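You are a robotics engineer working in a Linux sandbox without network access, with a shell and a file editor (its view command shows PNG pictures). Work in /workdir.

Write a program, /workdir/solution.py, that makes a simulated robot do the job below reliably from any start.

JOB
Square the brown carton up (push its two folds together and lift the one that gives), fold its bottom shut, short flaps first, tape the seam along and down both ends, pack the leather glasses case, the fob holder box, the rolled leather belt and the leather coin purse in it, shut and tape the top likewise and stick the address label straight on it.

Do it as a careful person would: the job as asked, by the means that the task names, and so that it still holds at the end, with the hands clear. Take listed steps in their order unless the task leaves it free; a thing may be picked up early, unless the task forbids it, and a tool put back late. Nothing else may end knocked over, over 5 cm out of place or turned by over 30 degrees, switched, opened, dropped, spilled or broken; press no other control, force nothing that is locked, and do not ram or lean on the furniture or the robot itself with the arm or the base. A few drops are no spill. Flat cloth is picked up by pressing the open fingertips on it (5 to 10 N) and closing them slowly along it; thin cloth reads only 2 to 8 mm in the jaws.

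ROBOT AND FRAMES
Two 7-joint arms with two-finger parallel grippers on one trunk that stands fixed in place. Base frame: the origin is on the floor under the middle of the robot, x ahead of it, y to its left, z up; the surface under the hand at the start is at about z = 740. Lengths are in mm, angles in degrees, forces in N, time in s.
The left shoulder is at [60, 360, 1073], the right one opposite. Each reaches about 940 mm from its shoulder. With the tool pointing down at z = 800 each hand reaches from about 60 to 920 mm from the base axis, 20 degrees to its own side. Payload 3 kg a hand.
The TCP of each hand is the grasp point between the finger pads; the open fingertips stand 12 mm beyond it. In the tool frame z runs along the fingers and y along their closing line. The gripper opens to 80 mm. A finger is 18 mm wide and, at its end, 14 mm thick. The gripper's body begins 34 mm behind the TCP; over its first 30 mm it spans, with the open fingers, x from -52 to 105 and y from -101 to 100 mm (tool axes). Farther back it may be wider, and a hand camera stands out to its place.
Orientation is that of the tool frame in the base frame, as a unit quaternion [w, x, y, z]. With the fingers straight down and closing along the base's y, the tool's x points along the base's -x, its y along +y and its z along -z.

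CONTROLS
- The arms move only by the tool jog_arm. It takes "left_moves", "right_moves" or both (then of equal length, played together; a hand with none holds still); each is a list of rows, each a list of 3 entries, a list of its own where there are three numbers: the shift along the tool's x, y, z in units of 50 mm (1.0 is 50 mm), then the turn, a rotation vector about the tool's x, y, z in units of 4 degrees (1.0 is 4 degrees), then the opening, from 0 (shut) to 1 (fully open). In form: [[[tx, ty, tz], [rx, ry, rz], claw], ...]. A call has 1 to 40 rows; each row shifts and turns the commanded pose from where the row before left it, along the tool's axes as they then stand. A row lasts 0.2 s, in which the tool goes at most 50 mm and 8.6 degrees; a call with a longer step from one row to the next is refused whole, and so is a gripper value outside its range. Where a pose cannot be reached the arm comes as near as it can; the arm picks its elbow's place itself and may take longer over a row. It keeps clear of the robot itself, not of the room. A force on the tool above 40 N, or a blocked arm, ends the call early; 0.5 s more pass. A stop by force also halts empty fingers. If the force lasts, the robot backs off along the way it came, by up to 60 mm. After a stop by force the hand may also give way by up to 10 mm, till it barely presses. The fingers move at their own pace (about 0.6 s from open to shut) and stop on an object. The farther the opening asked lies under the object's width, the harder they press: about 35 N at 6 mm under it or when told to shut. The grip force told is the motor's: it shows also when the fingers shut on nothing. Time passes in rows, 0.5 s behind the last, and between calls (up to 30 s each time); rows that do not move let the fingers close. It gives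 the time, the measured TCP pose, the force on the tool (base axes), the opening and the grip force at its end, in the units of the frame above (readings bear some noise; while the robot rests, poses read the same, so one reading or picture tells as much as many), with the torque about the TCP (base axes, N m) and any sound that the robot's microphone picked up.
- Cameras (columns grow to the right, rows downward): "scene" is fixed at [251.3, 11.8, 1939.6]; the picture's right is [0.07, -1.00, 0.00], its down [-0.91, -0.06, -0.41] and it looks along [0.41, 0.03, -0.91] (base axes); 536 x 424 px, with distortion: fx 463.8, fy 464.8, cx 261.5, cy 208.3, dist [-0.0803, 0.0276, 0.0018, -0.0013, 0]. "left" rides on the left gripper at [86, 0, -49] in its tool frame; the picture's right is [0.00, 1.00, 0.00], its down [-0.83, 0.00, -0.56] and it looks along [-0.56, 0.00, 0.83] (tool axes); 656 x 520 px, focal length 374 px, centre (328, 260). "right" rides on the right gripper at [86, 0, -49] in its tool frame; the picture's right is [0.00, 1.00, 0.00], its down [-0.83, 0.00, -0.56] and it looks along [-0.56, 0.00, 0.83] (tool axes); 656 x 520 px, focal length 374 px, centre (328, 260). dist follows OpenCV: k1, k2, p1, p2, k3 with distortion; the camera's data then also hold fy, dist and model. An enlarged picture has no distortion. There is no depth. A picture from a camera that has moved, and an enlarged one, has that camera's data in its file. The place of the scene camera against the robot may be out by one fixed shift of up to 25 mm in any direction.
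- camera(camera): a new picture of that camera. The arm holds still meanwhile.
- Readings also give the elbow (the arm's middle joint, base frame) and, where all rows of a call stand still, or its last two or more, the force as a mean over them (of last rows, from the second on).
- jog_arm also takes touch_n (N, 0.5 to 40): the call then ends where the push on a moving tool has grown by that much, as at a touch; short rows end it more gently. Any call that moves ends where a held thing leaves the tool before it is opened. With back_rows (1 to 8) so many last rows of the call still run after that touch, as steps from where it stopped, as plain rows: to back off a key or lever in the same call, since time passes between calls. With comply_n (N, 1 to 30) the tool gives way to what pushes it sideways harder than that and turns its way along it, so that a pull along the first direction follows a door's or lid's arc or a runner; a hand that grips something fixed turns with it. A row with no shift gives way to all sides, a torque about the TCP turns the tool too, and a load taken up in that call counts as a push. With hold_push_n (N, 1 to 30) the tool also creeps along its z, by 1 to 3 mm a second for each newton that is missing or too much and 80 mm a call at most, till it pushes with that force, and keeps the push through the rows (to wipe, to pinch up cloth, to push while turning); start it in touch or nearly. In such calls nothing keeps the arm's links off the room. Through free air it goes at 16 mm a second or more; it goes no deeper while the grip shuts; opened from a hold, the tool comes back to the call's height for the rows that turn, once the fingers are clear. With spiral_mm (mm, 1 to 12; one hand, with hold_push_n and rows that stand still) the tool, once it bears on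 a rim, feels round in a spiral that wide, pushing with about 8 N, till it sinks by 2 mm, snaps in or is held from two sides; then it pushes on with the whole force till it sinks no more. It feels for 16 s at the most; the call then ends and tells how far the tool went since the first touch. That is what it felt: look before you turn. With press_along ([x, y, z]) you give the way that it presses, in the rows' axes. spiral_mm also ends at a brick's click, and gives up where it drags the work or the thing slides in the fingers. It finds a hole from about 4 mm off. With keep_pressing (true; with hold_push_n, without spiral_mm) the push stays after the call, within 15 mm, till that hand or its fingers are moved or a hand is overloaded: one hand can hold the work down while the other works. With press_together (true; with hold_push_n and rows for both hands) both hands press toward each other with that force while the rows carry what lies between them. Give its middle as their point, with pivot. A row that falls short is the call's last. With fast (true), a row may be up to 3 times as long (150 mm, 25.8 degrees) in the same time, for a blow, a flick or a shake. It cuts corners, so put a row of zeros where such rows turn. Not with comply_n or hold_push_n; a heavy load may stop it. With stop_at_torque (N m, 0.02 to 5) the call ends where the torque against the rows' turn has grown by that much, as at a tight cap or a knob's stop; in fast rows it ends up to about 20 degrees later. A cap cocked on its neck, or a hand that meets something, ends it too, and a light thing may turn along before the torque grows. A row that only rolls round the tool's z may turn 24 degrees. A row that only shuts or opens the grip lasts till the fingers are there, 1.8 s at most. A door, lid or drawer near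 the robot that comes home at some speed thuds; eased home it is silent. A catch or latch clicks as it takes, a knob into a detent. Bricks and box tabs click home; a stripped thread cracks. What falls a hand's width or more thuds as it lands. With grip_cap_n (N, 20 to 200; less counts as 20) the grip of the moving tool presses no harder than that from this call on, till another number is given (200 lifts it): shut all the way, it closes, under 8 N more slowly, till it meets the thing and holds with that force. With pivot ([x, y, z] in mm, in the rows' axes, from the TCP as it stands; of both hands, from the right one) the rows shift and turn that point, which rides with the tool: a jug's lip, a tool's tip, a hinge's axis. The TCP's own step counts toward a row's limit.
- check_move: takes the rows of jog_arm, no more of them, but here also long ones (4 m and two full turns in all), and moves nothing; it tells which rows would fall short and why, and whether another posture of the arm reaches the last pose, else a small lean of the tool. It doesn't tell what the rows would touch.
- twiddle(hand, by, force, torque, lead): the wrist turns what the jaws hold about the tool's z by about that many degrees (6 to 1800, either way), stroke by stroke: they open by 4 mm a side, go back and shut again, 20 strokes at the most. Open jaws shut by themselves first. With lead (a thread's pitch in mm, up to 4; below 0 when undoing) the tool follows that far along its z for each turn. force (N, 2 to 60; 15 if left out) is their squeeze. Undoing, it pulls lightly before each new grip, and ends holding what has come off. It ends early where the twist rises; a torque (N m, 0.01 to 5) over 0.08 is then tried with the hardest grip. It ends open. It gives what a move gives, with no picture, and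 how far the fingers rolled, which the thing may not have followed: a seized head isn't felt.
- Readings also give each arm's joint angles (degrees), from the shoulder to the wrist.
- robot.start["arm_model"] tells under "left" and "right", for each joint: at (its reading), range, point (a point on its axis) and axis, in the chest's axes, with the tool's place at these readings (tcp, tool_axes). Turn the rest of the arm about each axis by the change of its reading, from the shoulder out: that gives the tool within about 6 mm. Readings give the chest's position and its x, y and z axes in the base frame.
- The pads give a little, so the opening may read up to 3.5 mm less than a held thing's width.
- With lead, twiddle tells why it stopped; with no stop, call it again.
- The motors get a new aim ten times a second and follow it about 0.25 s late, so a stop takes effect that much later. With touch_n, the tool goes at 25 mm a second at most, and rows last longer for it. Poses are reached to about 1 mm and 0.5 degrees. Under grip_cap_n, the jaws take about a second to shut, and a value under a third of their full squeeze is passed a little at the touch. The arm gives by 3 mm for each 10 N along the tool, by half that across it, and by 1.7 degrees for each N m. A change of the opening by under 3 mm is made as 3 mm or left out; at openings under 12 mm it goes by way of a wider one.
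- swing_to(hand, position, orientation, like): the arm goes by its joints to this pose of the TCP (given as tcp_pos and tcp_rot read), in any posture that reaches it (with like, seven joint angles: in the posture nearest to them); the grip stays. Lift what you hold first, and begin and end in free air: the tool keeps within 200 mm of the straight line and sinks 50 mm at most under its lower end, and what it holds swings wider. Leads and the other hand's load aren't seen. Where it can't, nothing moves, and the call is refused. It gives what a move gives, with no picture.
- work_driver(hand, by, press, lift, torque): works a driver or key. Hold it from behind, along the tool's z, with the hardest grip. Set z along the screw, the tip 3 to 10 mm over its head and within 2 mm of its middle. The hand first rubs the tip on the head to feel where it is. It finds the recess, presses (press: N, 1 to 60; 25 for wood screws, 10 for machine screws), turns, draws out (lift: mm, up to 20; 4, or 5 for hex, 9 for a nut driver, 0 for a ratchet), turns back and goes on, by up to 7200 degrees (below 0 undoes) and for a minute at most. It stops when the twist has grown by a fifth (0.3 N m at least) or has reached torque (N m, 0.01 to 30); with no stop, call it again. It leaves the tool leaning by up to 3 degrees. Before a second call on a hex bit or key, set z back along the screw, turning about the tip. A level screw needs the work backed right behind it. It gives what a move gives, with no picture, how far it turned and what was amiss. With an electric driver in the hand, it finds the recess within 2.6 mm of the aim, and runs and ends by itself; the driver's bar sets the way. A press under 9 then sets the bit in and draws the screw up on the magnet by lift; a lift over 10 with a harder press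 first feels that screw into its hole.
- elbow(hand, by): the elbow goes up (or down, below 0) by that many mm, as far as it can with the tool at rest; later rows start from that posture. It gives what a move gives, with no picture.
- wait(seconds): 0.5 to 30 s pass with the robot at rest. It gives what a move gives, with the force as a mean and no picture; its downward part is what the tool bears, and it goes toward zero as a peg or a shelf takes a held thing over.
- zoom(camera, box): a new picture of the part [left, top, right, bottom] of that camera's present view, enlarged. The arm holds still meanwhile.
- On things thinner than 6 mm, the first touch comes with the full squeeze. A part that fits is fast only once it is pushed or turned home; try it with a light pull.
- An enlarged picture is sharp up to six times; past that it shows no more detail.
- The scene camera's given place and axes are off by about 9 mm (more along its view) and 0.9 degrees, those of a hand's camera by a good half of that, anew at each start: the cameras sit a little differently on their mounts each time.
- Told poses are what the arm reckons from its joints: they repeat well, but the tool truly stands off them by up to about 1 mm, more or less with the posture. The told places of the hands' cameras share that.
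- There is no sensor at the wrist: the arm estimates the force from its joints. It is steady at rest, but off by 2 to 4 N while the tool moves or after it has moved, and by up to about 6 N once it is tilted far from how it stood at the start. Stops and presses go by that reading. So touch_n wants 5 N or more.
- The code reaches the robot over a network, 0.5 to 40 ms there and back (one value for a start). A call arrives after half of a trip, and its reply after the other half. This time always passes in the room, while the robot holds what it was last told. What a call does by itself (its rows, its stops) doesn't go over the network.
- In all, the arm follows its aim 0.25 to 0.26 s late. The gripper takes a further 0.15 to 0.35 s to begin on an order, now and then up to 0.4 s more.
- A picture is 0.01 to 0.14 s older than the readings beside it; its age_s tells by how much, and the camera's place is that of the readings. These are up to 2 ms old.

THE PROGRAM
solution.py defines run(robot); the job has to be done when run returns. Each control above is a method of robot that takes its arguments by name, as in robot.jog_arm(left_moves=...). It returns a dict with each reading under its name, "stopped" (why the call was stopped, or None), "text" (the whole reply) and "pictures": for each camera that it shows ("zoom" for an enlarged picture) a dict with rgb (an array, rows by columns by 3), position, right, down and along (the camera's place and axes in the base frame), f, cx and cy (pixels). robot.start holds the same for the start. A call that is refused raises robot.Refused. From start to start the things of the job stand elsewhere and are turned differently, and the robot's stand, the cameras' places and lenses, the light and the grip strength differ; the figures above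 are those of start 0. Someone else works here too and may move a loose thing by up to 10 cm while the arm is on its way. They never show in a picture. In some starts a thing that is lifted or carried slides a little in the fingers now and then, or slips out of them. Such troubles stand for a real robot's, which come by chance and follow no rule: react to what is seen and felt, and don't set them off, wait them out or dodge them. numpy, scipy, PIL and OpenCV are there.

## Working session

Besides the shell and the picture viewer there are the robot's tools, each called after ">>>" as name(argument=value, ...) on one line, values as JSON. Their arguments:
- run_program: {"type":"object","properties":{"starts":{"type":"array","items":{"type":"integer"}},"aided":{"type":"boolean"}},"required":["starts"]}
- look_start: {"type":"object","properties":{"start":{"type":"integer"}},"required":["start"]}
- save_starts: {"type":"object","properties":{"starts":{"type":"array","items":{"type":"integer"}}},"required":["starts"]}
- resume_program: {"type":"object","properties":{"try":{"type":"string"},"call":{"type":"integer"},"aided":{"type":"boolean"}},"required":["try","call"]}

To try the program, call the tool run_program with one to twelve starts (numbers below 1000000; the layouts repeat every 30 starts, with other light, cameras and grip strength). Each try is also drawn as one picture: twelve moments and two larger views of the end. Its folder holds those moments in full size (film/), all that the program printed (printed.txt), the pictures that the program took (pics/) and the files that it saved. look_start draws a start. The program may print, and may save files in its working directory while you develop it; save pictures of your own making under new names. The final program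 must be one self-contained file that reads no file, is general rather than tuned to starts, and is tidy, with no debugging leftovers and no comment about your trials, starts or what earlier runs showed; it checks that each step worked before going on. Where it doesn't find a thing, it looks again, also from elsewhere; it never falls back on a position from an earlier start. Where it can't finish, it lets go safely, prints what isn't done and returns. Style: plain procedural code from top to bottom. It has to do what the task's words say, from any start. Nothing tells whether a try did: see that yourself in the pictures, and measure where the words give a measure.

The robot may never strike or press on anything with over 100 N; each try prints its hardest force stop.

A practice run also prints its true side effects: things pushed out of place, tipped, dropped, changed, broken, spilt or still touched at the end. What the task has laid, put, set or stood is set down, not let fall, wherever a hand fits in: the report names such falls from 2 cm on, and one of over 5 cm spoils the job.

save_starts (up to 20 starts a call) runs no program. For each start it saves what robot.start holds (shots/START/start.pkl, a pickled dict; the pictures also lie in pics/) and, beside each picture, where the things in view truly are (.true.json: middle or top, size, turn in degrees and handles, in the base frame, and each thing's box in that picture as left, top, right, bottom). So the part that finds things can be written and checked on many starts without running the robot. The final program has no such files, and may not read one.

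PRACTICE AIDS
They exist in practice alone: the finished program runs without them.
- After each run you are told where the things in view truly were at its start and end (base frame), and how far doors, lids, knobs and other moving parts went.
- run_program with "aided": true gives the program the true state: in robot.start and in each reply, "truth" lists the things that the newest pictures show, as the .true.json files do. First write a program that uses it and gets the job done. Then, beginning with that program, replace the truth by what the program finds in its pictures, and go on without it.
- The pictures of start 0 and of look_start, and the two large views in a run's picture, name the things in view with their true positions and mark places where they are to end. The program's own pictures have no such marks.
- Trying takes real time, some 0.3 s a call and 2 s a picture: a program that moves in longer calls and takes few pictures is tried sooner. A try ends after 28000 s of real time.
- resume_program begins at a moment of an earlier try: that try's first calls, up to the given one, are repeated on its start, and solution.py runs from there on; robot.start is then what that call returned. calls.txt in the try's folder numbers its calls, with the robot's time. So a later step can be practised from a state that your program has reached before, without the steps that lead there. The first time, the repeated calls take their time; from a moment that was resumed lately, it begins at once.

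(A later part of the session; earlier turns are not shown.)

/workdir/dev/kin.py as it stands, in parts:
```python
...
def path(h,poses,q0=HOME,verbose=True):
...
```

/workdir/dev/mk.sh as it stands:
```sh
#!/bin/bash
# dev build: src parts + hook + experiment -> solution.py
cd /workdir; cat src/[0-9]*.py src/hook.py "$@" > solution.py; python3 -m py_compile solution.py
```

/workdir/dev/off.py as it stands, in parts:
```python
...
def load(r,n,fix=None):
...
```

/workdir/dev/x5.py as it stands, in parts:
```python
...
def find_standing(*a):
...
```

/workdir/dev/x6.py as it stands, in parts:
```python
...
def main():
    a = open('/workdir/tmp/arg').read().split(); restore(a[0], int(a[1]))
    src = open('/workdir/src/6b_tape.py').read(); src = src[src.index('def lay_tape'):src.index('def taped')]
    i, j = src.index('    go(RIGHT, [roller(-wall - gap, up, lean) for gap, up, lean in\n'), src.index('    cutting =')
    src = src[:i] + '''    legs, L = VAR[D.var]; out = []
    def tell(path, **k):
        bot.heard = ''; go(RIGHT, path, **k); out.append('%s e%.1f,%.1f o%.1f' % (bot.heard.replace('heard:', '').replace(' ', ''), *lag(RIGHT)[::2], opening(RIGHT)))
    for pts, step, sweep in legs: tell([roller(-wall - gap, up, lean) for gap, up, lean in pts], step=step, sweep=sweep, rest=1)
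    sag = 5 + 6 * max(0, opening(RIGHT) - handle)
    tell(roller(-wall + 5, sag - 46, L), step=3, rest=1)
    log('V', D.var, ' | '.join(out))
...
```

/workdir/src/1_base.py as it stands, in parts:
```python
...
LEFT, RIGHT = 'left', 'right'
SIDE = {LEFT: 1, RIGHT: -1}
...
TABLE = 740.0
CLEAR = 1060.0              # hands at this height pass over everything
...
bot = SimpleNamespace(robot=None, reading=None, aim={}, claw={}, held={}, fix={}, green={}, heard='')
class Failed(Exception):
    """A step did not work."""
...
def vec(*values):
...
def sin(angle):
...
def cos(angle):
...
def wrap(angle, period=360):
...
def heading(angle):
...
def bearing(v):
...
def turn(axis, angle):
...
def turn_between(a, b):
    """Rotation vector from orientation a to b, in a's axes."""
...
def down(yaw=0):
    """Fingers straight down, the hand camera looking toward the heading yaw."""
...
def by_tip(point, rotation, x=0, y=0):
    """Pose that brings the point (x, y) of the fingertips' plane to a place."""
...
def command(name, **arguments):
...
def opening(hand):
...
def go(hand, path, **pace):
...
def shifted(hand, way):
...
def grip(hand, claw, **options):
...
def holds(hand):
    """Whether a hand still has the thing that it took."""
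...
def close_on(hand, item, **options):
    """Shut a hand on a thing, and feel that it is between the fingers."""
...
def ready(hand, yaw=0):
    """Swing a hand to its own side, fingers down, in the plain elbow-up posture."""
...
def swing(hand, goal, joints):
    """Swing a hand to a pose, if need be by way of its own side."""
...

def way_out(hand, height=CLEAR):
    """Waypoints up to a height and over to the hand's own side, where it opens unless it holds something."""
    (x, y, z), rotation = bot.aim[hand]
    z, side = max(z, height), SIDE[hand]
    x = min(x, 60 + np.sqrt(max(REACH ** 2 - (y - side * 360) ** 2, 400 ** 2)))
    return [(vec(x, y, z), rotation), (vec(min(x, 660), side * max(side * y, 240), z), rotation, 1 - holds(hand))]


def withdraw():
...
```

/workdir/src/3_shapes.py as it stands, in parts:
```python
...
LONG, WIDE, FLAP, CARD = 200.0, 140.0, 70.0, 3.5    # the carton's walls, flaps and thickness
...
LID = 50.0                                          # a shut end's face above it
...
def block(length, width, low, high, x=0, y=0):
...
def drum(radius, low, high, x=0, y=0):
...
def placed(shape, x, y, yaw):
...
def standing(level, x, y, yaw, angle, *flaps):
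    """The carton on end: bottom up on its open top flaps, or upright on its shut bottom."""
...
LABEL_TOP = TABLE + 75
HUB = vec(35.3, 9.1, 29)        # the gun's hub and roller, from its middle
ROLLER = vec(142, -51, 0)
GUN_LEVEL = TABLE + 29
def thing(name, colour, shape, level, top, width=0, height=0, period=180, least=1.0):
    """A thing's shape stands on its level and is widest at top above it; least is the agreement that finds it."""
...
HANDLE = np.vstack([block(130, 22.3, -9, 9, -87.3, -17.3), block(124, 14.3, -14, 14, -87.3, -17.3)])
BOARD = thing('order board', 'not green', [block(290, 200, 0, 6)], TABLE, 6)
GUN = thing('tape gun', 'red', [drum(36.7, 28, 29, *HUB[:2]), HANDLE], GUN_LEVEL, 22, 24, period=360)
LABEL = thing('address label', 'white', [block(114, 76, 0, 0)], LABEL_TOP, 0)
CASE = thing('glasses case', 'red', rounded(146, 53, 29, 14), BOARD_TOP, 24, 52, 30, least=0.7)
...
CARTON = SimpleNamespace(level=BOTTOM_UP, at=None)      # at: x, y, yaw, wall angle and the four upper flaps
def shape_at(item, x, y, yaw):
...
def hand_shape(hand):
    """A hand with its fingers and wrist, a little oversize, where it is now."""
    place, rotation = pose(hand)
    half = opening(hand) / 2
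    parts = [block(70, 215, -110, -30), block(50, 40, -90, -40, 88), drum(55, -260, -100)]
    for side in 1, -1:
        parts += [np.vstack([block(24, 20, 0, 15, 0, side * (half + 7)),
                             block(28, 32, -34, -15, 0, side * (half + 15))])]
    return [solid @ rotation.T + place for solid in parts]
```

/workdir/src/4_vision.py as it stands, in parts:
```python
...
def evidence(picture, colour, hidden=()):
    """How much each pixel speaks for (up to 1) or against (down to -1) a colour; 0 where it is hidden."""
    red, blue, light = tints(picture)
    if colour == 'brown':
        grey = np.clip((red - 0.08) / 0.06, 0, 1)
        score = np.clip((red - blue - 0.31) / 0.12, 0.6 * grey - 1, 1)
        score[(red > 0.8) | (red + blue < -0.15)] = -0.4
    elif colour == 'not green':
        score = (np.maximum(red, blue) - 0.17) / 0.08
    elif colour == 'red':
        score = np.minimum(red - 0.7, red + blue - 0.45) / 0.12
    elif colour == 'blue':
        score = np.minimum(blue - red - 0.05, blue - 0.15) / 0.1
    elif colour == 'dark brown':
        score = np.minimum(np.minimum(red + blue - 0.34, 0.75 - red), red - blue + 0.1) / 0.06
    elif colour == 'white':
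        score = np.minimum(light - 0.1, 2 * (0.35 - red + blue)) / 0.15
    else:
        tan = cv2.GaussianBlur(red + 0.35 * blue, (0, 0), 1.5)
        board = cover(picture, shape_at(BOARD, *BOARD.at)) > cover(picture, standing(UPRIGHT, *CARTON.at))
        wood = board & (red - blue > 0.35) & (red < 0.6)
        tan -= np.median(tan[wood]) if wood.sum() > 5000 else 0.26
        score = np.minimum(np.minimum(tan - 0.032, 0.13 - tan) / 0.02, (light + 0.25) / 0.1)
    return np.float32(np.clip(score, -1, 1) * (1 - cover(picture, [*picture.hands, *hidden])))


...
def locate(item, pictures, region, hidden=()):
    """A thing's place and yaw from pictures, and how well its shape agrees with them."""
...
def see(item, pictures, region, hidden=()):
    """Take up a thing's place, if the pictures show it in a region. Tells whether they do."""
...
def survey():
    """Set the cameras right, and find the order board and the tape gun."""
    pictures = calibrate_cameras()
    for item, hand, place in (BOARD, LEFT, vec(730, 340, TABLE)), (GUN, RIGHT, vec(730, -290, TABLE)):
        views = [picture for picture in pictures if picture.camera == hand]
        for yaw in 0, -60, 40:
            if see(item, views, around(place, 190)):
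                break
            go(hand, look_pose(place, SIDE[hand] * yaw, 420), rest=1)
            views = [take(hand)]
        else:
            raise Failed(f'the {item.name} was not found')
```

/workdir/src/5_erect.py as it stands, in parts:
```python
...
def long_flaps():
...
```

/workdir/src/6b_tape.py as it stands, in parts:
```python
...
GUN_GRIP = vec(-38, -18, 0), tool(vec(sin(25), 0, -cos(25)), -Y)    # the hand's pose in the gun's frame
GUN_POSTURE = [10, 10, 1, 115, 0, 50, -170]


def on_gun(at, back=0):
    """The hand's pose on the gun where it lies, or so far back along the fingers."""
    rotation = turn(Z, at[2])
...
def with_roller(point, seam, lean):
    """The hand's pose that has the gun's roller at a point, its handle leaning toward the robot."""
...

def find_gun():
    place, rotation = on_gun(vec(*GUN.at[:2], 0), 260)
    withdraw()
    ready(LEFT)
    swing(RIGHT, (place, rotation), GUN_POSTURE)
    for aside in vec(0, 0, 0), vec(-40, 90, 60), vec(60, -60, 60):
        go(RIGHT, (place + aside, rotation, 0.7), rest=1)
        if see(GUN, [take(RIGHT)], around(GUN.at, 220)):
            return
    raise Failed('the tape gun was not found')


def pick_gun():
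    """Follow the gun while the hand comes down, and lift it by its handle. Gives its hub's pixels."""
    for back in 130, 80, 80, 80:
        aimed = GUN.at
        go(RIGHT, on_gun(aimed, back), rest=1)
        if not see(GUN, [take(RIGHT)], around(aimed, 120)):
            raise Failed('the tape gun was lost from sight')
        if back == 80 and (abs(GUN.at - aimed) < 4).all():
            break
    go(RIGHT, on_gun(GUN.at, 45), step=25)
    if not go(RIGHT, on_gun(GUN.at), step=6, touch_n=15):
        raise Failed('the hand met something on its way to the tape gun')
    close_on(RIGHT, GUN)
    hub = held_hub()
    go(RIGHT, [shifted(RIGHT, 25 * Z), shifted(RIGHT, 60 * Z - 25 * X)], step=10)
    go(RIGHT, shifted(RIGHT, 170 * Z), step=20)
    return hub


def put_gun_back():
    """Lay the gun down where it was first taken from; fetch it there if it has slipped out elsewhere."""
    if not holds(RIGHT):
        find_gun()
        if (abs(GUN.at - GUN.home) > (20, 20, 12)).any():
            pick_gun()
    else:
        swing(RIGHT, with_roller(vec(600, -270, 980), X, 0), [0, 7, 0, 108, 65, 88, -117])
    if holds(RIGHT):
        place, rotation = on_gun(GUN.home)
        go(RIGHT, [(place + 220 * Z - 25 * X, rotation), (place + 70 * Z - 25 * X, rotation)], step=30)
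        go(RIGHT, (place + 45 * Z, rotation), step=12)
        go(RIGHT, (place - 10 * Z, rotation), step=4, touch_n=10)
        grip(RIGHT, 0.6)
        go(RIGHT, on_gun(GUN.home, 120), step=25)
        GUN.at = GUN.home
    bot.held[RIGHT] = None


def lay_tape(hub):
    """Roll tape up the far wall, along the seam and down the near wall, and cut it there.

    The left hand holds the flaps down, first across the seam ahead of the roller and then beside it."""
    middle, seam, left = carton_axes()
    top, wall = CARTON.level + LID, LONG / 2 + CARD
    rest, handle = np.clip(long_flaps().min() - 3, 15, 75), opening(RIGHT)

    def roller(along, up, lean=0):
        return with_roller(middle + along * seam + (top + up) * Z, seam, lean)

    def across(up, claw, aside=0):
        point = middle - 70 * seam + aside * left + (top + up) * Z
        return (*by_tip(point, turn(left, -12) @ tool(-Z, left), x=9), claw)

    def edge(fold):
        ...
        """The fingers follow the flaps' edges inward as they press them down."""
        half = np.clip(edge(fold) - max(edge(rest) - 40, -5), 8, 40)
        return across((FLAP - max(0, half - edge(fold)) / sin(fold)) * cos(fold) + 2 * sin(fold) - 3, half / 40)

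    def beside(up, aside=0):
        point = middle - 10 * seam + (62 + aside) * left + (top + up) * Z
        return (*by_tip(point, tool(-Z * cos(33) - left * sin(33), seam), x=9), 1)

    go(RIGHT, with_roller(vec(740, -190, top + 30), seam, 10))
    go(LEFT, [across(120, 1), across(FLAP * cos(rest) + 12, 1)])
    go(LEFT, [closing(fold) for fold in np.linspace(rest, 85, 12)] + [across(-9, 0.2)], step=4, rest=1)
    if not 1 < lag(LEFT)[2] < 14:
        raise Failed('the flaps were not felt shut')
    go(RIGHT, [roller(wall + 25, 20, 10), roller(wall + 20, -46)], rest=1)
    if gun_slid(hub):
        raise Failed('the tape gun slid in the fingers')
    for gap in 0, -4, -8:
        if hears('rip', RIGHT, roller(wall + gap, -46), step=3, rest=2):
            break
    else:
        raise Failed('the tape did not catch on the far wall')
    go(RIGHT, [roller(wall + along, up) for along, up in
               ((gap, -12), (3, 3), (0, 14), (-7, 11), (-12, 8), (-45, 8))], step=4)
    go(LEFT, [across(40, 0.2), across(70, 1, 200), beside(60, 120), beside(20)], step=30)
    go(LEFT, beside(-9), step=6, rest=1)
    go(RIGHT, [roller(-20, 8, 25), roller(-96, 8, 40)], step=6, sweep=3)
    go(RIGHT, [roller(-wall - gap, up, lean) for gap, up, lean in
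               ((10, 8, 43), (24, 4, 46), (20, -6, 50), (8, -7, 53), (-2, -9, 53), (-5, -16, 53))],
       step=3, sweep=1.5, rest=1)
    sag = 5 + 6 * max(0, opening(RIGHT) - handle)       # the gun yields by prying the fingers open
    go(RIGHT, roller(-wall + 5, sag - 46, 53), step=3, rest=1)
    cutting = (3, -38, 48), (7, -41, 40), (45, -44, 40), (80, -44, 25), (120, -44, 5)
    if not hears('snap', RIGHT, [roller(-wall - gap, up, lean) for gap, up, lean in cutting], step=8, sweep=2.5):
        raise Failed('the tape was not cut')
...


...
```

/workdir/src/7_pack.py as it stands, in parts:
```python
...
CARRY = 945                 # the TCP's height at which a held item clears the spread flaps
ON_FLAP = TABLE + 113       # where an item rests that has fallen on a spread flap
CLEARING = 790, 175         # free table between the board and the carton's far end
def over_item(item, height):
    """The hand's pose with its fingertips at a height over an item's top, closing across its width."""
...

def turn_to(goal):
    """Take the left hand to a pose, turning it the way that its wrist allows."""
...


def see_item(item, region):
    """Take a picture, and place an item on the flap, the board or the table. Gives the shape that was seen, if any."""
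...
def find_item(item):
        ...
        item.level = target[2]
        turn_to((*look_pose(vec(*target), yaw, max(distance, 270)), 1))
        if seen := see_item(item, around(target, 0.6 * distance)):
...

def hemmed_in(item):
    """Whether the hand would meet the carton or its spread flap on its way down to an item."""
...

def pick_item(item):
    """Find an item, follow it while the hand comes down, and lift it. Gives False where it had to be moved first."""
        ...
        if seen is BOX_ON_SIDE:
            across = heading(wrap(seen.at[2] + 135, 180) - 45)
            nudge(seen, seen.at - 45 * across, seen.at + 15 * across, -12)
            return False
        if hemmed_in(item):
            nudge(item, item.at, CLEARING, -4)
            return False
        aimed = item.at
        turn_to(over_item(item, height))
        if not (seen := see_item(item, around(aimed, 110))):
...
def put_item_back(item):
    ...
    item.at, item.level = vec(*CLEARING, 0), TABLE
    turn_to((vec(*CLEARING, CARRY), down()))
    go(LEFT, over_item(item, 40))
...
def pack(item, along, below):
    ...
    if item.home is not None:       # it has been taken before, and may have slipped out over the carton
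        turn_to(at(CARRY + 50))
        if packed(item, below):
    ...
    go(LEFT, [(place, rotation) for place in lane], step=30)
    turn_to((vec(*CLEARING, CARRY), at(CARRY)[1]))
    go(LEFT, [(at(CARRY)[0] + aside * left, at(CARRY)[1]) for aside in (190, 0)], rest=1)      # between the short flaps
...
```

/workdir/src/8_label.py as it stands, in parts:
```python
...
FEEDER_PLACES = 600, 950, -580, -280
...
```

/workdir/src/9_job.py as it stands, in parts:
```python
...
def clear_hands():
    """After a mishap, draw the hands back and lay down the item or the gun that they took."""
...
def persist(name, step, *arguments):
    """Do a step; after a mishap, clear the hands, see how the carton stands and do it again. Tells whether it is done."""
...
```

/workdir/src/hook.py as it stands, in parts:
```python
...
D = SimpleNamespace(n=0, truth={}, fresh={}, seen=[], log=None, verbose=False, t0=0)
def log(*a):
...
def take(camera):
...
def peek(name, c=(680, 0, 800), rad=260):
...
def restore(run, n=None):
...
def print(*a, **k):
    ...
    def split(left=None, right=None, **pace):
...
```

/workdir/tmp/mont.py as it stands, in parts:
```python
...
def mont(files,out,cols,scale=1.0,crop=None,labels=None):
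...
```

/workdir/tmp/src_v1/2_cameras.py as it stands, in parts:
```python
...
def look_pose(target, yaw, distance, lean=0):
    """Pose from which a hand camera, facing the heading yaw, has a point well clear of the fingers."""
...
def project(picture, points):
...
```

```bash
cd /workdir; rm -rf tmp/src_v3; cp -r src tmp/src_v3
python3 - <<'E'
def sub(p, *pairs):
    p='src/'+p; s=open(p).read()
    for old,new in pairs:
        assert s.count(old)==1,(p,old,s.count(old)); s=s.replace(old,new)
    open(p,'w').write(s)
def cut(p,a,b):
    s=open('src/'+p).read(); return s[s.index(a):s.index(b)]

sub('1_base.py',
("def way_out(hand", '''def turn_to(hand, goal):
    """Take a hand to a pose with the fingers about down, turning it the way that its wrist allows."""
    (place, rotation), side = bot.aim[hand], SIDE[hand]
    yaws = [wrap(bearing(-axes[:, 0]) + side * 80) - side * 80 for axes in (rotation, goal[1])]
    go(hand, [((place + goal[0]) / 2, down(np.mean(yaws))), goal], rest=1)


def nudge(hand, item, start, end):
    """Press the shut fingertips on top of a thing and draw it along; the hand leans toward its own side."""
    side, top = SIDE[hand], item.level + item.height

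    def tip(place, height):
        return (*by_tip(vec(*place[:2], height), turn(X, -14 * side) @ down(-90 * side), x=9), 0)

    turn_to(hand, tip(start + 25 * side * Y, max(top + 130, bot.aim[hand][0][2] - 60)))
    go(hand, tip(start, top + 30), step=25)
    go(hand, tip(start, top - 4), step=3, touch_n=15)
    go(hand, [tip(end, top - 4), tip(end, top + 130)], step=10)


def way_out(hand'''))

sub('3_shapes.py',
("GUN = thing('tape gun', 'red', [drum(36.7, 28, 29, *HUB[:2]), HANDLE], GUN_LEVEL, 22, 24, period=360)\n",
 "GUN = thing('tape gun', 'red', [drum(36.7, 28, 29, *HUB[:2]), HANDLE], GUN_LEVEL, 22, 24, 29, period=360)\n"
 "GUN_ON_BACK = thing('tape gun', 'red', [solid * (1, -1, 1) for solid in GUN.shape], GUN_LEVEL, 22, 24, 29, period=360)\n"
 "GUN_ON_EDGE = thing('tape gun', 'red or orange', [drum(55, -25, 25, 37, 56)[:, [0, 2, 1]], block(125, 28, 10, 40, -87)],\n"
 "                    TABLE, 55, 28, 111, period=360)\n"),
("    return [solid @ rotation.T + place for solid in parts]\n",
 '''    return [solid @ rotation.T + place for solid in parts]


def meets(goal, at, length, width, top):
    """Whether a hand's body at a pose would be within a block that stands at a place and yaw."""
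    body = [(x, y, z) for x in (-21, 21) for y in range(-100, 101, 20) for z in (-34, -50, -100)]
    body += [(x, 0, z) for x in (-52, 105) for z in (-46, -100)] + [(-50, 0, -180)]
    points = (goal[0] + body @ goal[1].T - vec(*at[:2], 0)) @ turn(Z, at[2])
    return (abs(points) < (length / 2, width / 2, top)).all(1).any()
'''))

sub('4_vision.py',
("    elif colour == 'blue':\n", "    elif colour == 'red or orange':\n        score = (red - 0.7) / 0.12\n    elif colour == 'blue':\n"),
('"""Set the cameras right, and find the order board and the tape gun."""', '"""Set the cameras right, and find the order board, the tape gun and the label."""'),
("    for item, hand, place in (BOARD, LEFT, vec(730, 340, TABLE)), (GUN, RIGHT, vec(730, -290, TABLE)):\n",
 "    for item, hand, place in ((BOARD, LEFT, vec(730, 340, TABLE)), (GUN, RIGHT, vec(730, -290, TABLE)),\n"
 "                              (LABEL, RIGHT, vec(770, -440, LABEL_TOP))):\n"))

sub('7_pack.py',
(cut('7_pack.py','def turn_to','def see_item'), ''),
(cut('7_pack.py','def hemmed_in','def pick_item'), ''),
("turn_to((*look_pose", "turn_to(LEFT, (*look_pose"),
("""            across = heading(wrap(seen.at[2] + 135, 180) - 45)
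            nudge(seen, seen.at - 45 * across, seen.at + 15 * across, -12)
""", """            nudge(LEFT, seen, seen.at, seen.at + 50 * heading(wrap(seen.at[2] + 135, 180) - 45))
"""),
("""        if hemmed_in(item):
            nudge(item, item.at, CLEARING, -4)
""", """        if item.level < ON_FLAP and meets(over_item(item, 0), CARTON.at, LONG + 14, WIDE + 124, CLEAR):
            nudge(LEFT, item, item.at, CLEARING)
"""),
("turn_to(over_item(item, height))", "turn_to(LEFT, over_item(item, height))"),
("turn_to((vec(*CLEARING, CARRY), down()))", "turn_to(LEFT, (vec(*CLEARING, CARRY), down()))"),
("turn_to(at(CARRY + 50))", "turn_to(LEFT, at(CARRY + 50))"),
("turn_to((vec(*CLEARING, CARRY), at(CARRY)[1]))", "turn_to(LEFT, (vec(*CLEARING, CARRY), at(CARRY)[1]))"))

sub('6b_tape.py',
("GUN_POSTURE = [10, 10, 1, 115, 0, 50, -170]\n", "GUN_POSTURE = [10, 10, 1, 115, 0, 50, -170]\nGUN_PLACES = 500, 960, -480, 60\nGUN_CLEARING = vec(700, -245, 0)    # where the hand has room between the carton and the label\nTAIL = 138                          # from the gun's middle to where its handle's end is gripped\n"),
(cut('6b_tape.py','def find_gun','def pick_gun'), '''def find_gun():
    """Look for the gun at its place, and then wherever it may have fallen. Gives the shape in which it is seen."""
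    place, rotation = on_gun(GUN_CLEARING, 280)
    withdraw()
    ready(LEFT)
    swing(RIGHT, (place, rotation), GUN_POSTURE)
    for aside in vec(20, 0, 0), vec(150, 90, 50), vec(150, -70, 50), vec(-20, 60, 70):
        go(RIGHT, (place + aside, rotation, 0.7), rest=1)
        pictures, carton = [take(RIGHT)], standing(CARTON.level, *CARTON.at)
        fits = [(*locate(lie, pictures, GUN_PLACES, carton), lie) for lie in (GUN, GUN_ON_BACK, GUN_ON_EDGE)]
        at, quality, lie = max(fits, key=lambda fit: fit[1])
        if quality > 1.35:
            lie.at = at
            return lie
    raise Failed('the tape gun was not found')


def hand_fits(goal):
    """Whether the right hand at a pose would keep clear of the carton and the label."""
    return not (meets(goal, CARTON.at, LONG + 40, WIDE + 40, CLEAR) or meets(goal, LABEL.at, 120, 82, LABEL_TOP + 4))


def on_tail(lie):
    """The hand's pose, fingers down, on the end of the lying gun's handle."""
    place = vec(*lie.at[:2], GUN_LEVEL) + turn(Z, lie.at[2]) @ vec(-TAIL, -18 if lie is GUN else 18, 0)
    return place, down(wrap(lie.at[2] - 90, 180) + 90)


def lay_gun_right(lie):
    """Lift the gun by its handle's end till it hangs, and lay it down at its place with the right side up."""
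    place, rotation = on_tail(lie)
    ahead, face = heading(lie.at[2]), 1 if lie is GUN else -1
    goal, upright = on_tail(SimpleNamespace(at=GUN.home))[0], turn(Z, GUN.home[2] - bearing(face * ahead)) @ rotation
    length = TAIL + ROLLER[0]

    def raised(start, way, axes, slope, lean, lift=0):
        """The gun slopes from the hand to its roller, which stays where it lies flat."""
        return (start + length * (1 - cos(slope)) * way + (length * sin(slope) + lift) * Z,
                turn(np.cross(Z, way), lean) @ axes)

    turn_to(RIGHT, (place + 240 * Z, rotation, 0.7))
    go(RIGHT, (place + 50 * Z, rotation), step=25)
    if not go(RIGHT, (place, rotation), step=6, touch_n=15):
        raise Failed('the hand met something on its way to the tape gun')
    close_on(RIGHT, GUN, grip_cap_n=20)
    go(RIGHT, [raised(place, ahead, rotation, slope, 0) for slope in (15, 30, 45, 60)]
       + [raised(place, ahead, rotation, 60, 0, 110)], step=15)
    way = heading(GUN.home[2])
    goal = goal - 36 * heading(GUN.home[2] + 90)
    turn_to(RIGHT, raised(goal, way, upright, 65, 0, 100))
    go(RIGHT, [raised(goal, way, upright, 65, -45, 100), raised(goal, way, upright, 65, -45, 40)], step=15, sweep=4)
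    go(RIGHT, [raised(goal, way, upright, slope, -0.7 * slope) for slope in (60, 45, 30, 15, 0)], step=10)
    grip(RIGHT, 0.7, grip_cap_n=200)
    go(RIGHT, shifted(RIGHT, 150 * Z), step=25)


def ready_gun():
    """Find the gun, and see to it that it lies flat, the right way round and with room for the hand."""
    for _ in range(7):
        lie = find_gun()
        straight = lie is GUN and abs(GUN.at[2]) < 30
        hub = placed([lie.shape[0]], *lie.at)[0].mean(0)
        if lie is GUN_ON_EDGE:
            across = heading(lie.at[2] + 90)
            nudge(RIGHT, lie, hub, hub + 75 * np.sign(across @ (vec(830, -220, 0) - hub)) * across)
        elif not hand_fits(on_gun(GUN.at) if straight else on_tail(lie)):
            nudge(RIGHT, lie, hub, hub + (GUN_CLEARING - lie.at) / 2)
        elif straight:
            return
        else:
            lay_gun_right(lie)
    raise Failed('the tape gun could not be brought to hand')


'''),
("    if not holds(RIGHT):\n        find_gun()\n", "    if not holds(RIGHT):\n        ready_gun()\n"),
("        find_gun()\n        lay_tape", "        ready_gun()\n        lay_tape"),
("rest, handle = np.clip(long_flaps().min() - 3, 15, 75), opening(RIGHT)\n",
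 "rest, handle = np.clip(long_flaps().min() - 3, 15, 75), opening(RIGHT)\n"
 "    steep = np.interp(bot.reading['right_gripper_force'], [22, 27], [62, 53])     # a weak grip needs a short lever\n"),
("((10, 8, 43), (24, 4, 46), (20, -6, 50), (8, -7, 53), (-2, -9, 53), (-5, -16, 53))],", "((10, 8, 43), (24, 4, 46), (20, -6, steep - 3), (8, -7, steep), (-2, -9, steep), (-5, -16, steep))],"),
("sag - 46, 53)", "sag - 46, steep)"))
E
cat > dev/x7.py <<'E'
# drop the gun on its way to the carton and recover; tmp/arg: run call fractions...
_find_gun = find_gun
def find_gun():
    lie = _find_gun(); t = D.truth.get('red tape gun', {}); D.k = getattr(D, 'k', 0) + 1
    log('G', D.n, [n for n in ('GUN', 'GUN_ON_BACK', 'GUN_ON_EDGE') if globals()[n] is lie], lie.at, vec(*D.qs[-3:]), 'true', t.get('centre'), t.get('yaw'), t.get('tilt'))
    if D.show: Image.fromarray(pickle.load(open('p_%03d.pkl' % D.n, 'rb'))['pic']['rgb']).save('s_g%02d.png' % D.k)
    return lie
def main():
    a = open('/workdir/tmp/arg').read().split(); restore(a[0], int(a[1])); D.show = False
    go(RIGHT, shifted(RIGHT, 20 * Z)); ready(RIGHT); go(RIGHT, look_pose(vec(770, -420, LABEL_TOP), 0, 300), rest=1); see(LABEL, [take(RIGHT)], FEEDER_PLACES)
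    for f in map(float, a[2:]):
        ready_gun(); pick_gun(); D.show = True
        (p, R), (q, S) = bot.aim[RIGHT], with_roller(vec(740, -190, CARTON.level + LID + 30), X, 10)
        go(RIGHT, (p + f * (q - p), R @ turn(turn_between(R, S), f))); grip(RIGHT, 0.6); command('wait', seconds=1); log('G ---- drop', f)
        persist('recover', lambda: (clear_hands(), find_standing())); D.show = False
        t = D.truth['red tape gun']; log('G end', t['centre'], t['yaw'], t['tilt'], 'home', GUN.home)
    peek('gz', rad=400)
E
echo 115_start19 126 1.0 0.7 0.4 > tmp/arg; dev/mk.sh dev/x7.py
```

```text
(no output)
```

>>> resume_program(try="115_start19", call=126, aided=true)

```text
start 19: the program ran to its end; ended at 512 s after 159 calls; force stops 0; side effects: none; picture: runs/119_start19/film.png
truly, at the start (base frame, mm): brown carton middle [728.0, 50.0, 742.0], turned -124.0 degrees; leather glasses case middle [834.0, 346.0, 761.0], turned -93.0 degrees; brown carton inside top [693.0, 73.0, 813.0], turned -124.0 degrees; fob holder box middle [739.0, 346.0, 763.0], turned -86.0 degrees; rolled leather belt middle [644.0, 395.0, 760.0], turned 120.0 degrees; leather coin purse middle [647.0, 295.0, 757.0], turned -2.0 degrees; address label middle [797.0, -409.0, 815.0], turned -80.0 degrees; brown carton right bottom flap middle [567.0, -47.0, 744.0], turned to -0.0 degrees (shut 90.0, open 0.0); brown carton back bottom flap middle [580.0, -20.0, 751.0], turned to 0.0 degrees (shut 90.0, open 0.0); brown carton right wall middle [633.0, -92.0, 744.0], turned to 2.0 degrees (shut 90.0, open 0.0); order board middle [739.0, 346.0, 743.0], turned -90.0 degrees; brown carton back wall middle [650.0, -67.0, 751.0], turned to 178.0 degrees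 (shut 90.0, open 0.0)
truly, at the end (base frame, mm): brown carton middle [655.0, 36.0, 859.0], turned 176.0 degrees; leather glasses case middle [834.0, 346.0, 761.0], turned -93.0 degrees; brown carton inside top [650.0, -36.0, 901.0], turned 176.0 degrees; fob holder box middle [739.0, 346.0, 763.0], turned -86.0 degrees; rolled leather belt middle [644.0, 395.0, 760.0], turned 120.0 degrees; leather coin purse middle [647.0, 295.0, 757.0], turned -2.0 degrees; address label middle [797.0, -409.0, 815.0], turned -80.0 degrees; brown carton back bottom flap middle [641.0, -78.0, 929.0], turned to 52.7 degrees (shut 90.0, open 0.0); brown carton right bottom flap middle [580.0, -32.0, 904.0], turned to 88.6 degrees (shut 90.0, open 0.0); brown carton back wall middle [639.0, -107.0, 859.0], turned to 92.6 degrees (shut 90.0, open 0.0); brown carton right wall middle [545.0, -28.0, 859.0], turned to 87.4 degrees (shut 90.0, open 0.0); brown carton front bottom flap middle [653.0, 8.0, 929.0], turned to 52.8 degrees (shut 90.0, open 0.0); brown carton left bottom flap middle [713.0, -38.0, 904.0], turned to 88.6 degrees (shut 90.0, open 0.0); brown carton back top flap middle [639.0, -106.0, 775.0], turned to 1.1 degrees (shut 90.0, open 0.0); brown carton right top flap middle [545.0, -28.0, 779.0], turned to 0.1 degrees (shut 90.0, open 0.0); order board middle [739.0, 346.0, 743.0], turned -90.0 degrees
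truly, parts that move: brown carton right bottom flap turns from 90 (shut) to 0 (open) degrees: -0 at the start, -0 to 88.6 on the way, 88.6 at the end; brown carton back bottom flap turns from 90 (shut) to 0 (open) degrees: 0 at the start, 0 to 52.7 on the way, 52.7 at the end; brown carton right wall turns from 90 (shut) to 0 (open) degrees: 2 at the start, 2 to 87.4 on the way, 87.4 at the end; brown carton back wall turns from 90 (shut) to 0 (open) degrees: 178 at the start, 92.6 to 178 on the way, 92.6 at the end; brown carton front bottom flap turns from 90 (shut) to 0 (open) degrees: 52.8 at the start, 52.8 to 52.8 on the way, 52.8 at the end; brown carton left bottom flap turns from 90 (shut) to 0 (open) degrees: 88.6 at the start, 88.6 to 88.6 on the way, 88.6 at the end; brown carton back top flap turns from 90 (shut) to 0 (open) degrees: 1.1 at the start, 1.1 to 1.1 on the way, 1.1 at the end; brown carton front top flap turns from 90 (shut) to 0 (open) degrees: 0.7 at the start, 0.7 to 0.7 on the way, 0.7 at the end
While trying to recover: the tape gun was not found
While trying to recover: a pose was out of reach
While trying to recover: a pose was out of reach
While trying to recover: the tape gun was not found
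While trying to recover: the tape gun was not found
While trying to recover: the tape gun was not found
While trying to recover: the tape gun was not found
While trying to recover: a pose was out of reach
```

```bash
cd /workdir; python3 dev/show.py -t 50 -g '^G|FAIL|RETRY|real|elbow|label' -c 5 -s 0.45 'g*' | cut -c1-150
```

```text
== 119_start19
  see 4 address label [ 798.3 -409.3 9.5] q1.7 err [ 1.3 -0.3 -0.5]
G 9 ['GUN'] [ 739.6 -249.9 0.1] [1.8 1. 0.5] true [740.0, -250.0, 769.0] 0.0 0
G ---- drop 1.0
RETRY 36 While trying to recover: the tape gun was not found
G 51 ['GUN_ON_EDGE'] [ 973.4 -256.4 97.5] [0.5 0.6 1.4] true [893.0, -226.0, 789.0] 169.0 90
  FAIL turn_to:255 [ 12 60 -21 29 19 92 -130] [ 839. -282.6 1048. ] F [ 0. -0.8 0.6]
RETRY 52 While trying to recover: a pose was out of reach
  FAIL retreat:291 [ 11 62 -20 24 19 95 -130] [ 838.2 -283. 1054. ] F [0.4 0.9 0.1]
G 66 ['GUN_ON_EDGE'] [ 975.2 -257.2 98.8] [0.5 0.6 1.4] true [893.0, -226.0, 789.0] 169.0 90
  FAIL turn_to:255 [ 12 61 -21 28 19 93 -130] [ 838.9 -283.5 1047.6] F [-0.4 0.2 0.3]
RETRY 67 While trying to recover: a pose was out of reach
  FAIL retreat:291 [ 10 60 -15 29 13 93 -129] [ 837.8 -283.6 1054. ] F [ 0.9 0. -0.5]
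RETRY 83 While trying to recover: the tape gun was not found
RETRY 99 While trying to recover: the tape gun was not found
RETRY 115 While trying to recover: the tape gun was not found
RETRY 131 While trying to recover: the tape gun was not found
G 145 ['GUN_ON_EDGE'] [ 966.1 -247.6 88. ] [0.5 0.6 1.4] true [893.0, -226.0, 789.0] 169.0 90
  FAIL turn_to:255 [ 14 58 -24 33 21 91 -132] [ 836.9 -278.9 1048.3] F [-0.4 -0.1 0.4]
RETRY 146 While trying to recover: a pose was out of reach
G end [893.0, -226.0, 789.0] 169.0 90 home [ 738.9 -249.9 0. ]
FAILED the tape gun was not found
real s 142 robot s 512 calls 159
```

View /workdir/tmp/m.png

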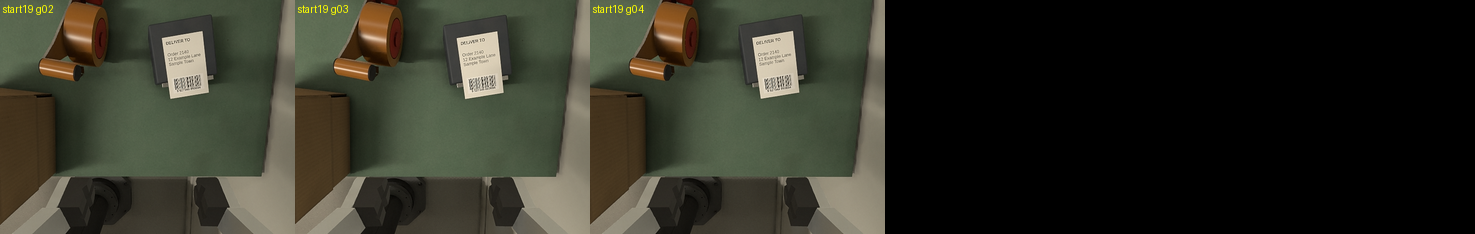

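```bash
cd /workdir; cat > dev/sub.py <<'E'
def sub(p, *pairs):
    p='/workdir/src/'+p; s=open(p).read()
    for old,new in pairs:
        assert s.count(old)==1,(p,old,s.count(old)); s=s.replace(old,new)
    open(p,'w').write(s)
def cut(p,a,b):
    s=open('/workdir/src/'+p).read(); return s[s.index(a):s.index(b)]
E
python3 - <<'E'
import sys; sys.path.insert(0,'dev'); from sub import *
sub('1_base.py', ("max(top + 130, bot.aim[hand][0][2] - 60)", "top + 130"))
sub('6b_tape.py',
("GUN_PLACES = 500, 960, -480, 60", "GUN_PLACES = 500, 1000, -480, 60"),
("""    for aside in vec(20, 0, 0), vec(150, 90, 50), vec(150, -70, 50), vec(-20, 60, 70):
        go(RIGHT, (place + aside, rotation, 0.7), rest=1)
""", """    for aside, ahead in (vec(20, 0, 0), 0), (vec(100, 30, 20), 25), (vec(-20, 60, 70), 0), (vec(80, 130, 70), 20):
        go(RIGHT, (place + aside, turn(Y, -ahead) @ rotation, 0.7), rest=1)
"""),
("        if quality > 1.35:\n", "        pixels = project(pictures[0], np.vstack(shape_at(lie, *at))) - pictures[0].centre\n        if quality > 1.1 and (abs(pixels) < pictures[0].centre).all():\n"),
("""would keep clear of the carton and the label.\"\"\"
    return not (meets(goal, CARTON.at, LONG + 40, WIDE + 40, CLEAR) or meets(goal, LABEL.at, 120, 82, LABEL_TOP + 4))
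""", """is well within reach, and clear of the carton and the label.\"\"\"
    return not (goal[0][0] > 830 or meets(goal, CARTON.at, LONG + 40, WIDE + 40, CLEAR)
                or meets(goal, LABEL.at, 120, 82, LABEL_TOP + 4))
"""),
("""            across = heading(lie.at[2] + 90)
            nudge(RIGHT, lie, hub, hub + 75 * np.sign(across @ (vec(830, -220, 0) - hub)) * across)
""", """            nudge(RIGHT, lie, hub, hub + 75 * np.sign(-215 - hub[1]) * heading(wrap(lie.at[2], 180) + 90))
"""),
("    go(RIGHT, with_roller(vec(740, -190, top + 30), seam, 10))\n", "    go(RIGHT, with_roller(vec(800, -260, TABLE + 100), X, 35))\n"),
("    go(RIGHT, [roller(wall + 25, 20, 10), roller(wall + 20, -46)], rest=1)\n",
 "    go(RIGHT, [with_roller(vec(760, -190, top + 30), seam, 10), roller(wall + 25, 20, 10), roller(wall + 20, -46)], rest=1)\n"))
E
sed -i 's/with_roller(vec(740, -190, CARTON.level + LID + 30), X, 10)/with_roller(vec(800, -260, TABLE + 100), X, 35)/; s/; grip(RIGHT, 0.6); command/; joints(); grip(RIGHT, 0.6); command/' dev/x7.py
echo 115_start19 126 1.0 0.75 0.5 0.3 1.0 > tmp/arg; dev/mk.sh dev/x7.py
```

```text
(no output)
```

>>> resume_program(try="115_start19", call=126, aided=true)

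```text
start 19: the program ran to its end; ended at 510 s after 165 calls; force stops 0; side effects: none; picture: runs/120_start19/film.png
truly, at the start (base frame, mm): brown carton middle [728.0, 50.0, 742.0], turned -124.0 degrees; leather glasses case middle [834.0, 346.0, 761.0], turned -93.0 degrees; brown carton inside top [693.0, 73.0, 813.0], turned -124.0 degrees; fob holder box middle [739.0, 346.0, 763.0], turned -86.0 degrees; rolled leather belt middle [644.0, 395.0, 760.0], turned 120.0 degrees; leather coin purse middle [647.0, 295.0, 757.0], turned -2.0 degrees; address label middle [797.0, -409.0, 815.0], turned -80.0 degrees; brown carton right bottom flap middle [567.0, -47.0, 744.0], turned to -0.0 degrees (shut 90.0, open 0.0); brown carton back bottom flap middle [580.0, -20.0, 751.0], turned to 0.0 degrees (shut 90.0, open 0.0); brown carton right wall middle [633.0, -92.0, 744.0], turned to 2.0 degrees (shut 90.0, open 0.0); order board middle [739.0, 346.0, 743.0], turned -90.0 degrees; brown carton back wall middle [650.0, -67.0, 751.0], turned to 178.0 degrees (shut 90.0, open 0.0)
truly, at the end (base frame, mm): brown carton middle [655.0, 36.0, 859.0], turned 176.0 degrees; leather glasses case middle [834.0, 346.0, 761.0], turned -93.0 degrees; brown carton inside top [650.0, -36.0, 901.0], turned 176.0 degrees; fob holder box middle [739.0, 346.0, 763.0], turned -86.0 degrees; rolled leather belt middle [644.0, 395.0, 760.0], turned 120.0 degrees; leather coin purse middle [647.0, 295.0, 757.0], turned -2.0 degrees; address label middle [797.0, -409.0, 815.0], turned -80.0 degrees; brown carton back bottom flap middle [641.0, -78.0, 929.0], turned to 52.7 degrees (shut 90.0, open 0.0); brown carton right bottom flap middle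 [580.0, -32.0, 904.0], turned to 88.6 degrees (shut 90.0, open 0.0); brown carton front bottom flap middle [653.0, 8.0, 929.0], turned to 52.8 degrees (shut 90.0, open 0.0); brown carton left bottom flap middle [713.0, -38.0, 904.0], turned to 88.6 degrees (shut 90.0, open 0.0); brown carton back wall middle [639.0, -107.0, 859.0], turned to 92.6 degrees (shut 90.0, open 0.0); brown carton right wall middle [545.0, -28.0, 859.0], turned to 87.4 degrees (shut 90.0, open 0.0); brown carton left wall middle [748.0, -43.0, 859.0], turned to 87.4 degrees (shut 90.0, open 0.0); brown carton back top flap middle [639.0, -106.0, 775.0], turned to 1.1 degrees (shut 90.0, open 0.0); brown carton right top flap middle [545.0, -28.0, 779.0], turned to 0.1 degrees (shut 90.0, open 0.0)
truly, parts that move: brown carton right bottom flap turns from 90 (shut) to 0 (open) degrees: -0 at the start, -0 to 88.6 on the way, 88.6 at the end; brown carton back bottom flap turns from 90 (shut) to 0 (open) degrees: 0 at the start, 0 to 52.7 on the way, 52.7 at the end; brown carton right wall turns from 90 (shut) to 0 (open) degrees: 2 at the start, 2 to 87.4 on the way, 87.4 at the end; brown carton back wall turns from 90 (shut) to 0 (open) degrees: 178 at the start, 92.6 to 178 on the way, 92.6 at the end; brown carton front bottom flap turns from 90 (shut) to 0 (open) degrees: 52.8 at the start, 52.8 to 52.8 on the way, 52.8 at the end; brown carton left bottom flap turns from 90 (shut) to 0 (open) degrees: 88.6 at the start, 88.6 to 88.6 on the way, 88.6 at the end; brown carton back top flap turns from 90 (shut) to 0 (open) degrees: 1.1 at the start, 1.1 to 1.1 on the way, 1.1 at the end; brown carton front top flap turns from 90 (shut) to 0 (open) degrees: 0.7 at the start, 0.7 to 0.7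 on the way, 0.7 at the end
While trying to recover: the tape gun was not found
While trying to recover: the tape gun was not found
While trying to recover: the tape gun was not found
While trying to recover: the tape gun was not found
While trying to recover: the tape gun was not found
While trying to recover: the tape gun was not found
While trying to recover: the tape gun was not found
While trying to recover: the tape gun was not found
```

```bash
cd /workdir; python3 dev/show.py -t 50 -g '^G|FAIL|RETRY|real|elbow|  q ' -c 6 -s 0.38 'g*' | cut -c1-150
```

```text
== 120_start19
G 11 ['GUN'] [ 739.7 -249.7 0.1] [1.8 0.9 0.4] true [740.0, -250.0, 769.0] 0.0 0
  ! elbow 22 [263.0, -464.8, 1306.1]
  q [ -6 -20 -2 143 0 57 -8] [ -42 33 43 107 64 54 -162]
  ! elbow 23 [263.0, -464.8, 1306.1]
  ! elbow 24 [263.0, -464.8, 1306.1]
G ---- drop 1.0
  ! elbow 25 [263.0, -464.8, 1306.1]
  ! elbow 26 [263.0, -464.8, 1306.1]
  ! elbow 27 [248.1, -471.0, 1316.1]
RETRY 39 While trying to recover: the tape gun was not found
RETRY 56 While trying to recover: the tape gun was not found
RETRY 72 While trying to recover: the tape gun was not found
RETRY 88 While trying to recover: the tape gun was not found
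RETRY 104 While trying to recover: the tape gun was not found
RETRY 120 While trying to recover: the tape gun was not found
RETRY 136 While trying to recover: the tape gun was not found
RETRY 152 While trying to recover: the tape gun was not found
G end [850.0, -4.0, 789.0] -83.0 90 home [ 738.5 -250.6 0.1]
FAILED the tape gun was not found
real s 149 robot s 509 calls 165
```

View /workdir/tmp/m.png

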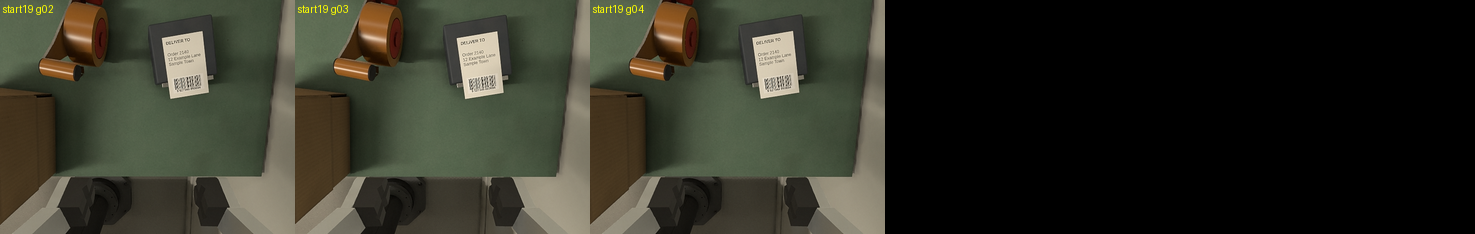

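```bash
cd /workdir; sed -n 20,32p runs/120_start19/calls.txt | tr '\n' ';'; ls runs/120_start19/film | tr '\n' ' '; python3 - <<'E'
import pickle,glob,sys
from PIL import Image
sys.path.insert(0,'tmp'); from mont import mont
fs=[]
for f in sorted(glob.glob('runs/120_start19/p_*.pkl')):
    n=int(f[-7:-4]); p=pickle.load(open(f,'rb'))
    if 28<n<40:
        o='tmp/q%d.png'%n; Image.fromarray(p['pic']['rgb']).save(o); fs.append(o); print(n,p['truth'].get('red tape gun'))
mont(fs+['runs/120_start19/s_retry39.png'],'tmp/m.png',5,0.45)
E
grep -n 'see.*tape gun' runs/120_start19/log.txt | sed -n 6,18p | cut -c1-90; grep -n '!' runs/120_start19/log.txt | grep -v elbow | head -5
```

```text
20 24.3 s jog_arm;21 24.4 s camera;22 26.6 s jog_arm;23 26.7 s camera;24 28.4 s jog_arm;25 28.4 s camera;26 30.8 s jog_arm;27 30.8 s camera;28 33.5 s swing_to;29 37.6 s jog_arm;30 39.7 s swing_to;31 42.5 s swing_to;32 42.5 s camera;00_339s.png 01_358s.png 02_377s.png 03_377s.png 04_392s.png 05_414s.png 06_435s.png 07_459s.png 08_483s.png 09_483s.png 10_509s.png 11_510s.png 33 None
35 None
37 None
39 {'name': 'red tape gun', 'centre': [850.0, -4.0, 789.0], 'size': [307.0, 125.0, 58.0], 'yaw': -83.0, 'tilt': 90, 'foot_top_z': [676.0, 903.0], 'handles': [[838.0, 89.0, 772.0]]}
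7:  see 11 tape gun [ 737.2 -248.2   10.5] q0.4 err [-2.8  1.8 10.5]
9:  see 13 tape gun [ 738.4 -250.4   -0.2] q1.8 err [-1.6 -0.4 -0.2]
10:  see 15 tape gun [ 738.5 -250.6    0.1] q1.8 err [-1.5 -0.6  0.1]
19:  see 33 tape gun [ 811.1 -429.2 -101.1] q0.0 err [  71.1 -179.2 -101.1]
20:  see 33 tape gun [ 813.3 -336.   103.9] q0.0 err [ 73.3 -86.  103.9]
21:  see 33 tape gun [ 835.7 -391.4 -104.4] q0.0 err [  95.7 -141.4 -104.4]
22:  see 35 tape gun [784.   55.7  25.2] q0.3 err [ 44.  305.7  25.2]
23:  see 35 tape gun [788.   51.5  63.1] q0.3 err [ 48.  301.5  63.1]
24:  see 35 tape gun [771.2 168.5 133. ] q0.6 err [ 31.2 418.5 133. ]
25:  see 37 tape gun [ 802.1 -429.2 -101.1] q0.0 err [  62.1 -179.2 -101.1]
26:  see 37 tape gun [ 804.3 -246.   103.9] q0.0 err [ 64.3   4.  103.9]
27:  see 37 tape gun [671.2 -48.4 -14.4] q0.0 err [-68.8 201.6 -14.4]
28:  see 39 tape gun [797.   45.4  45.5] q0.8 err [-53.   49.4 128.5]
```

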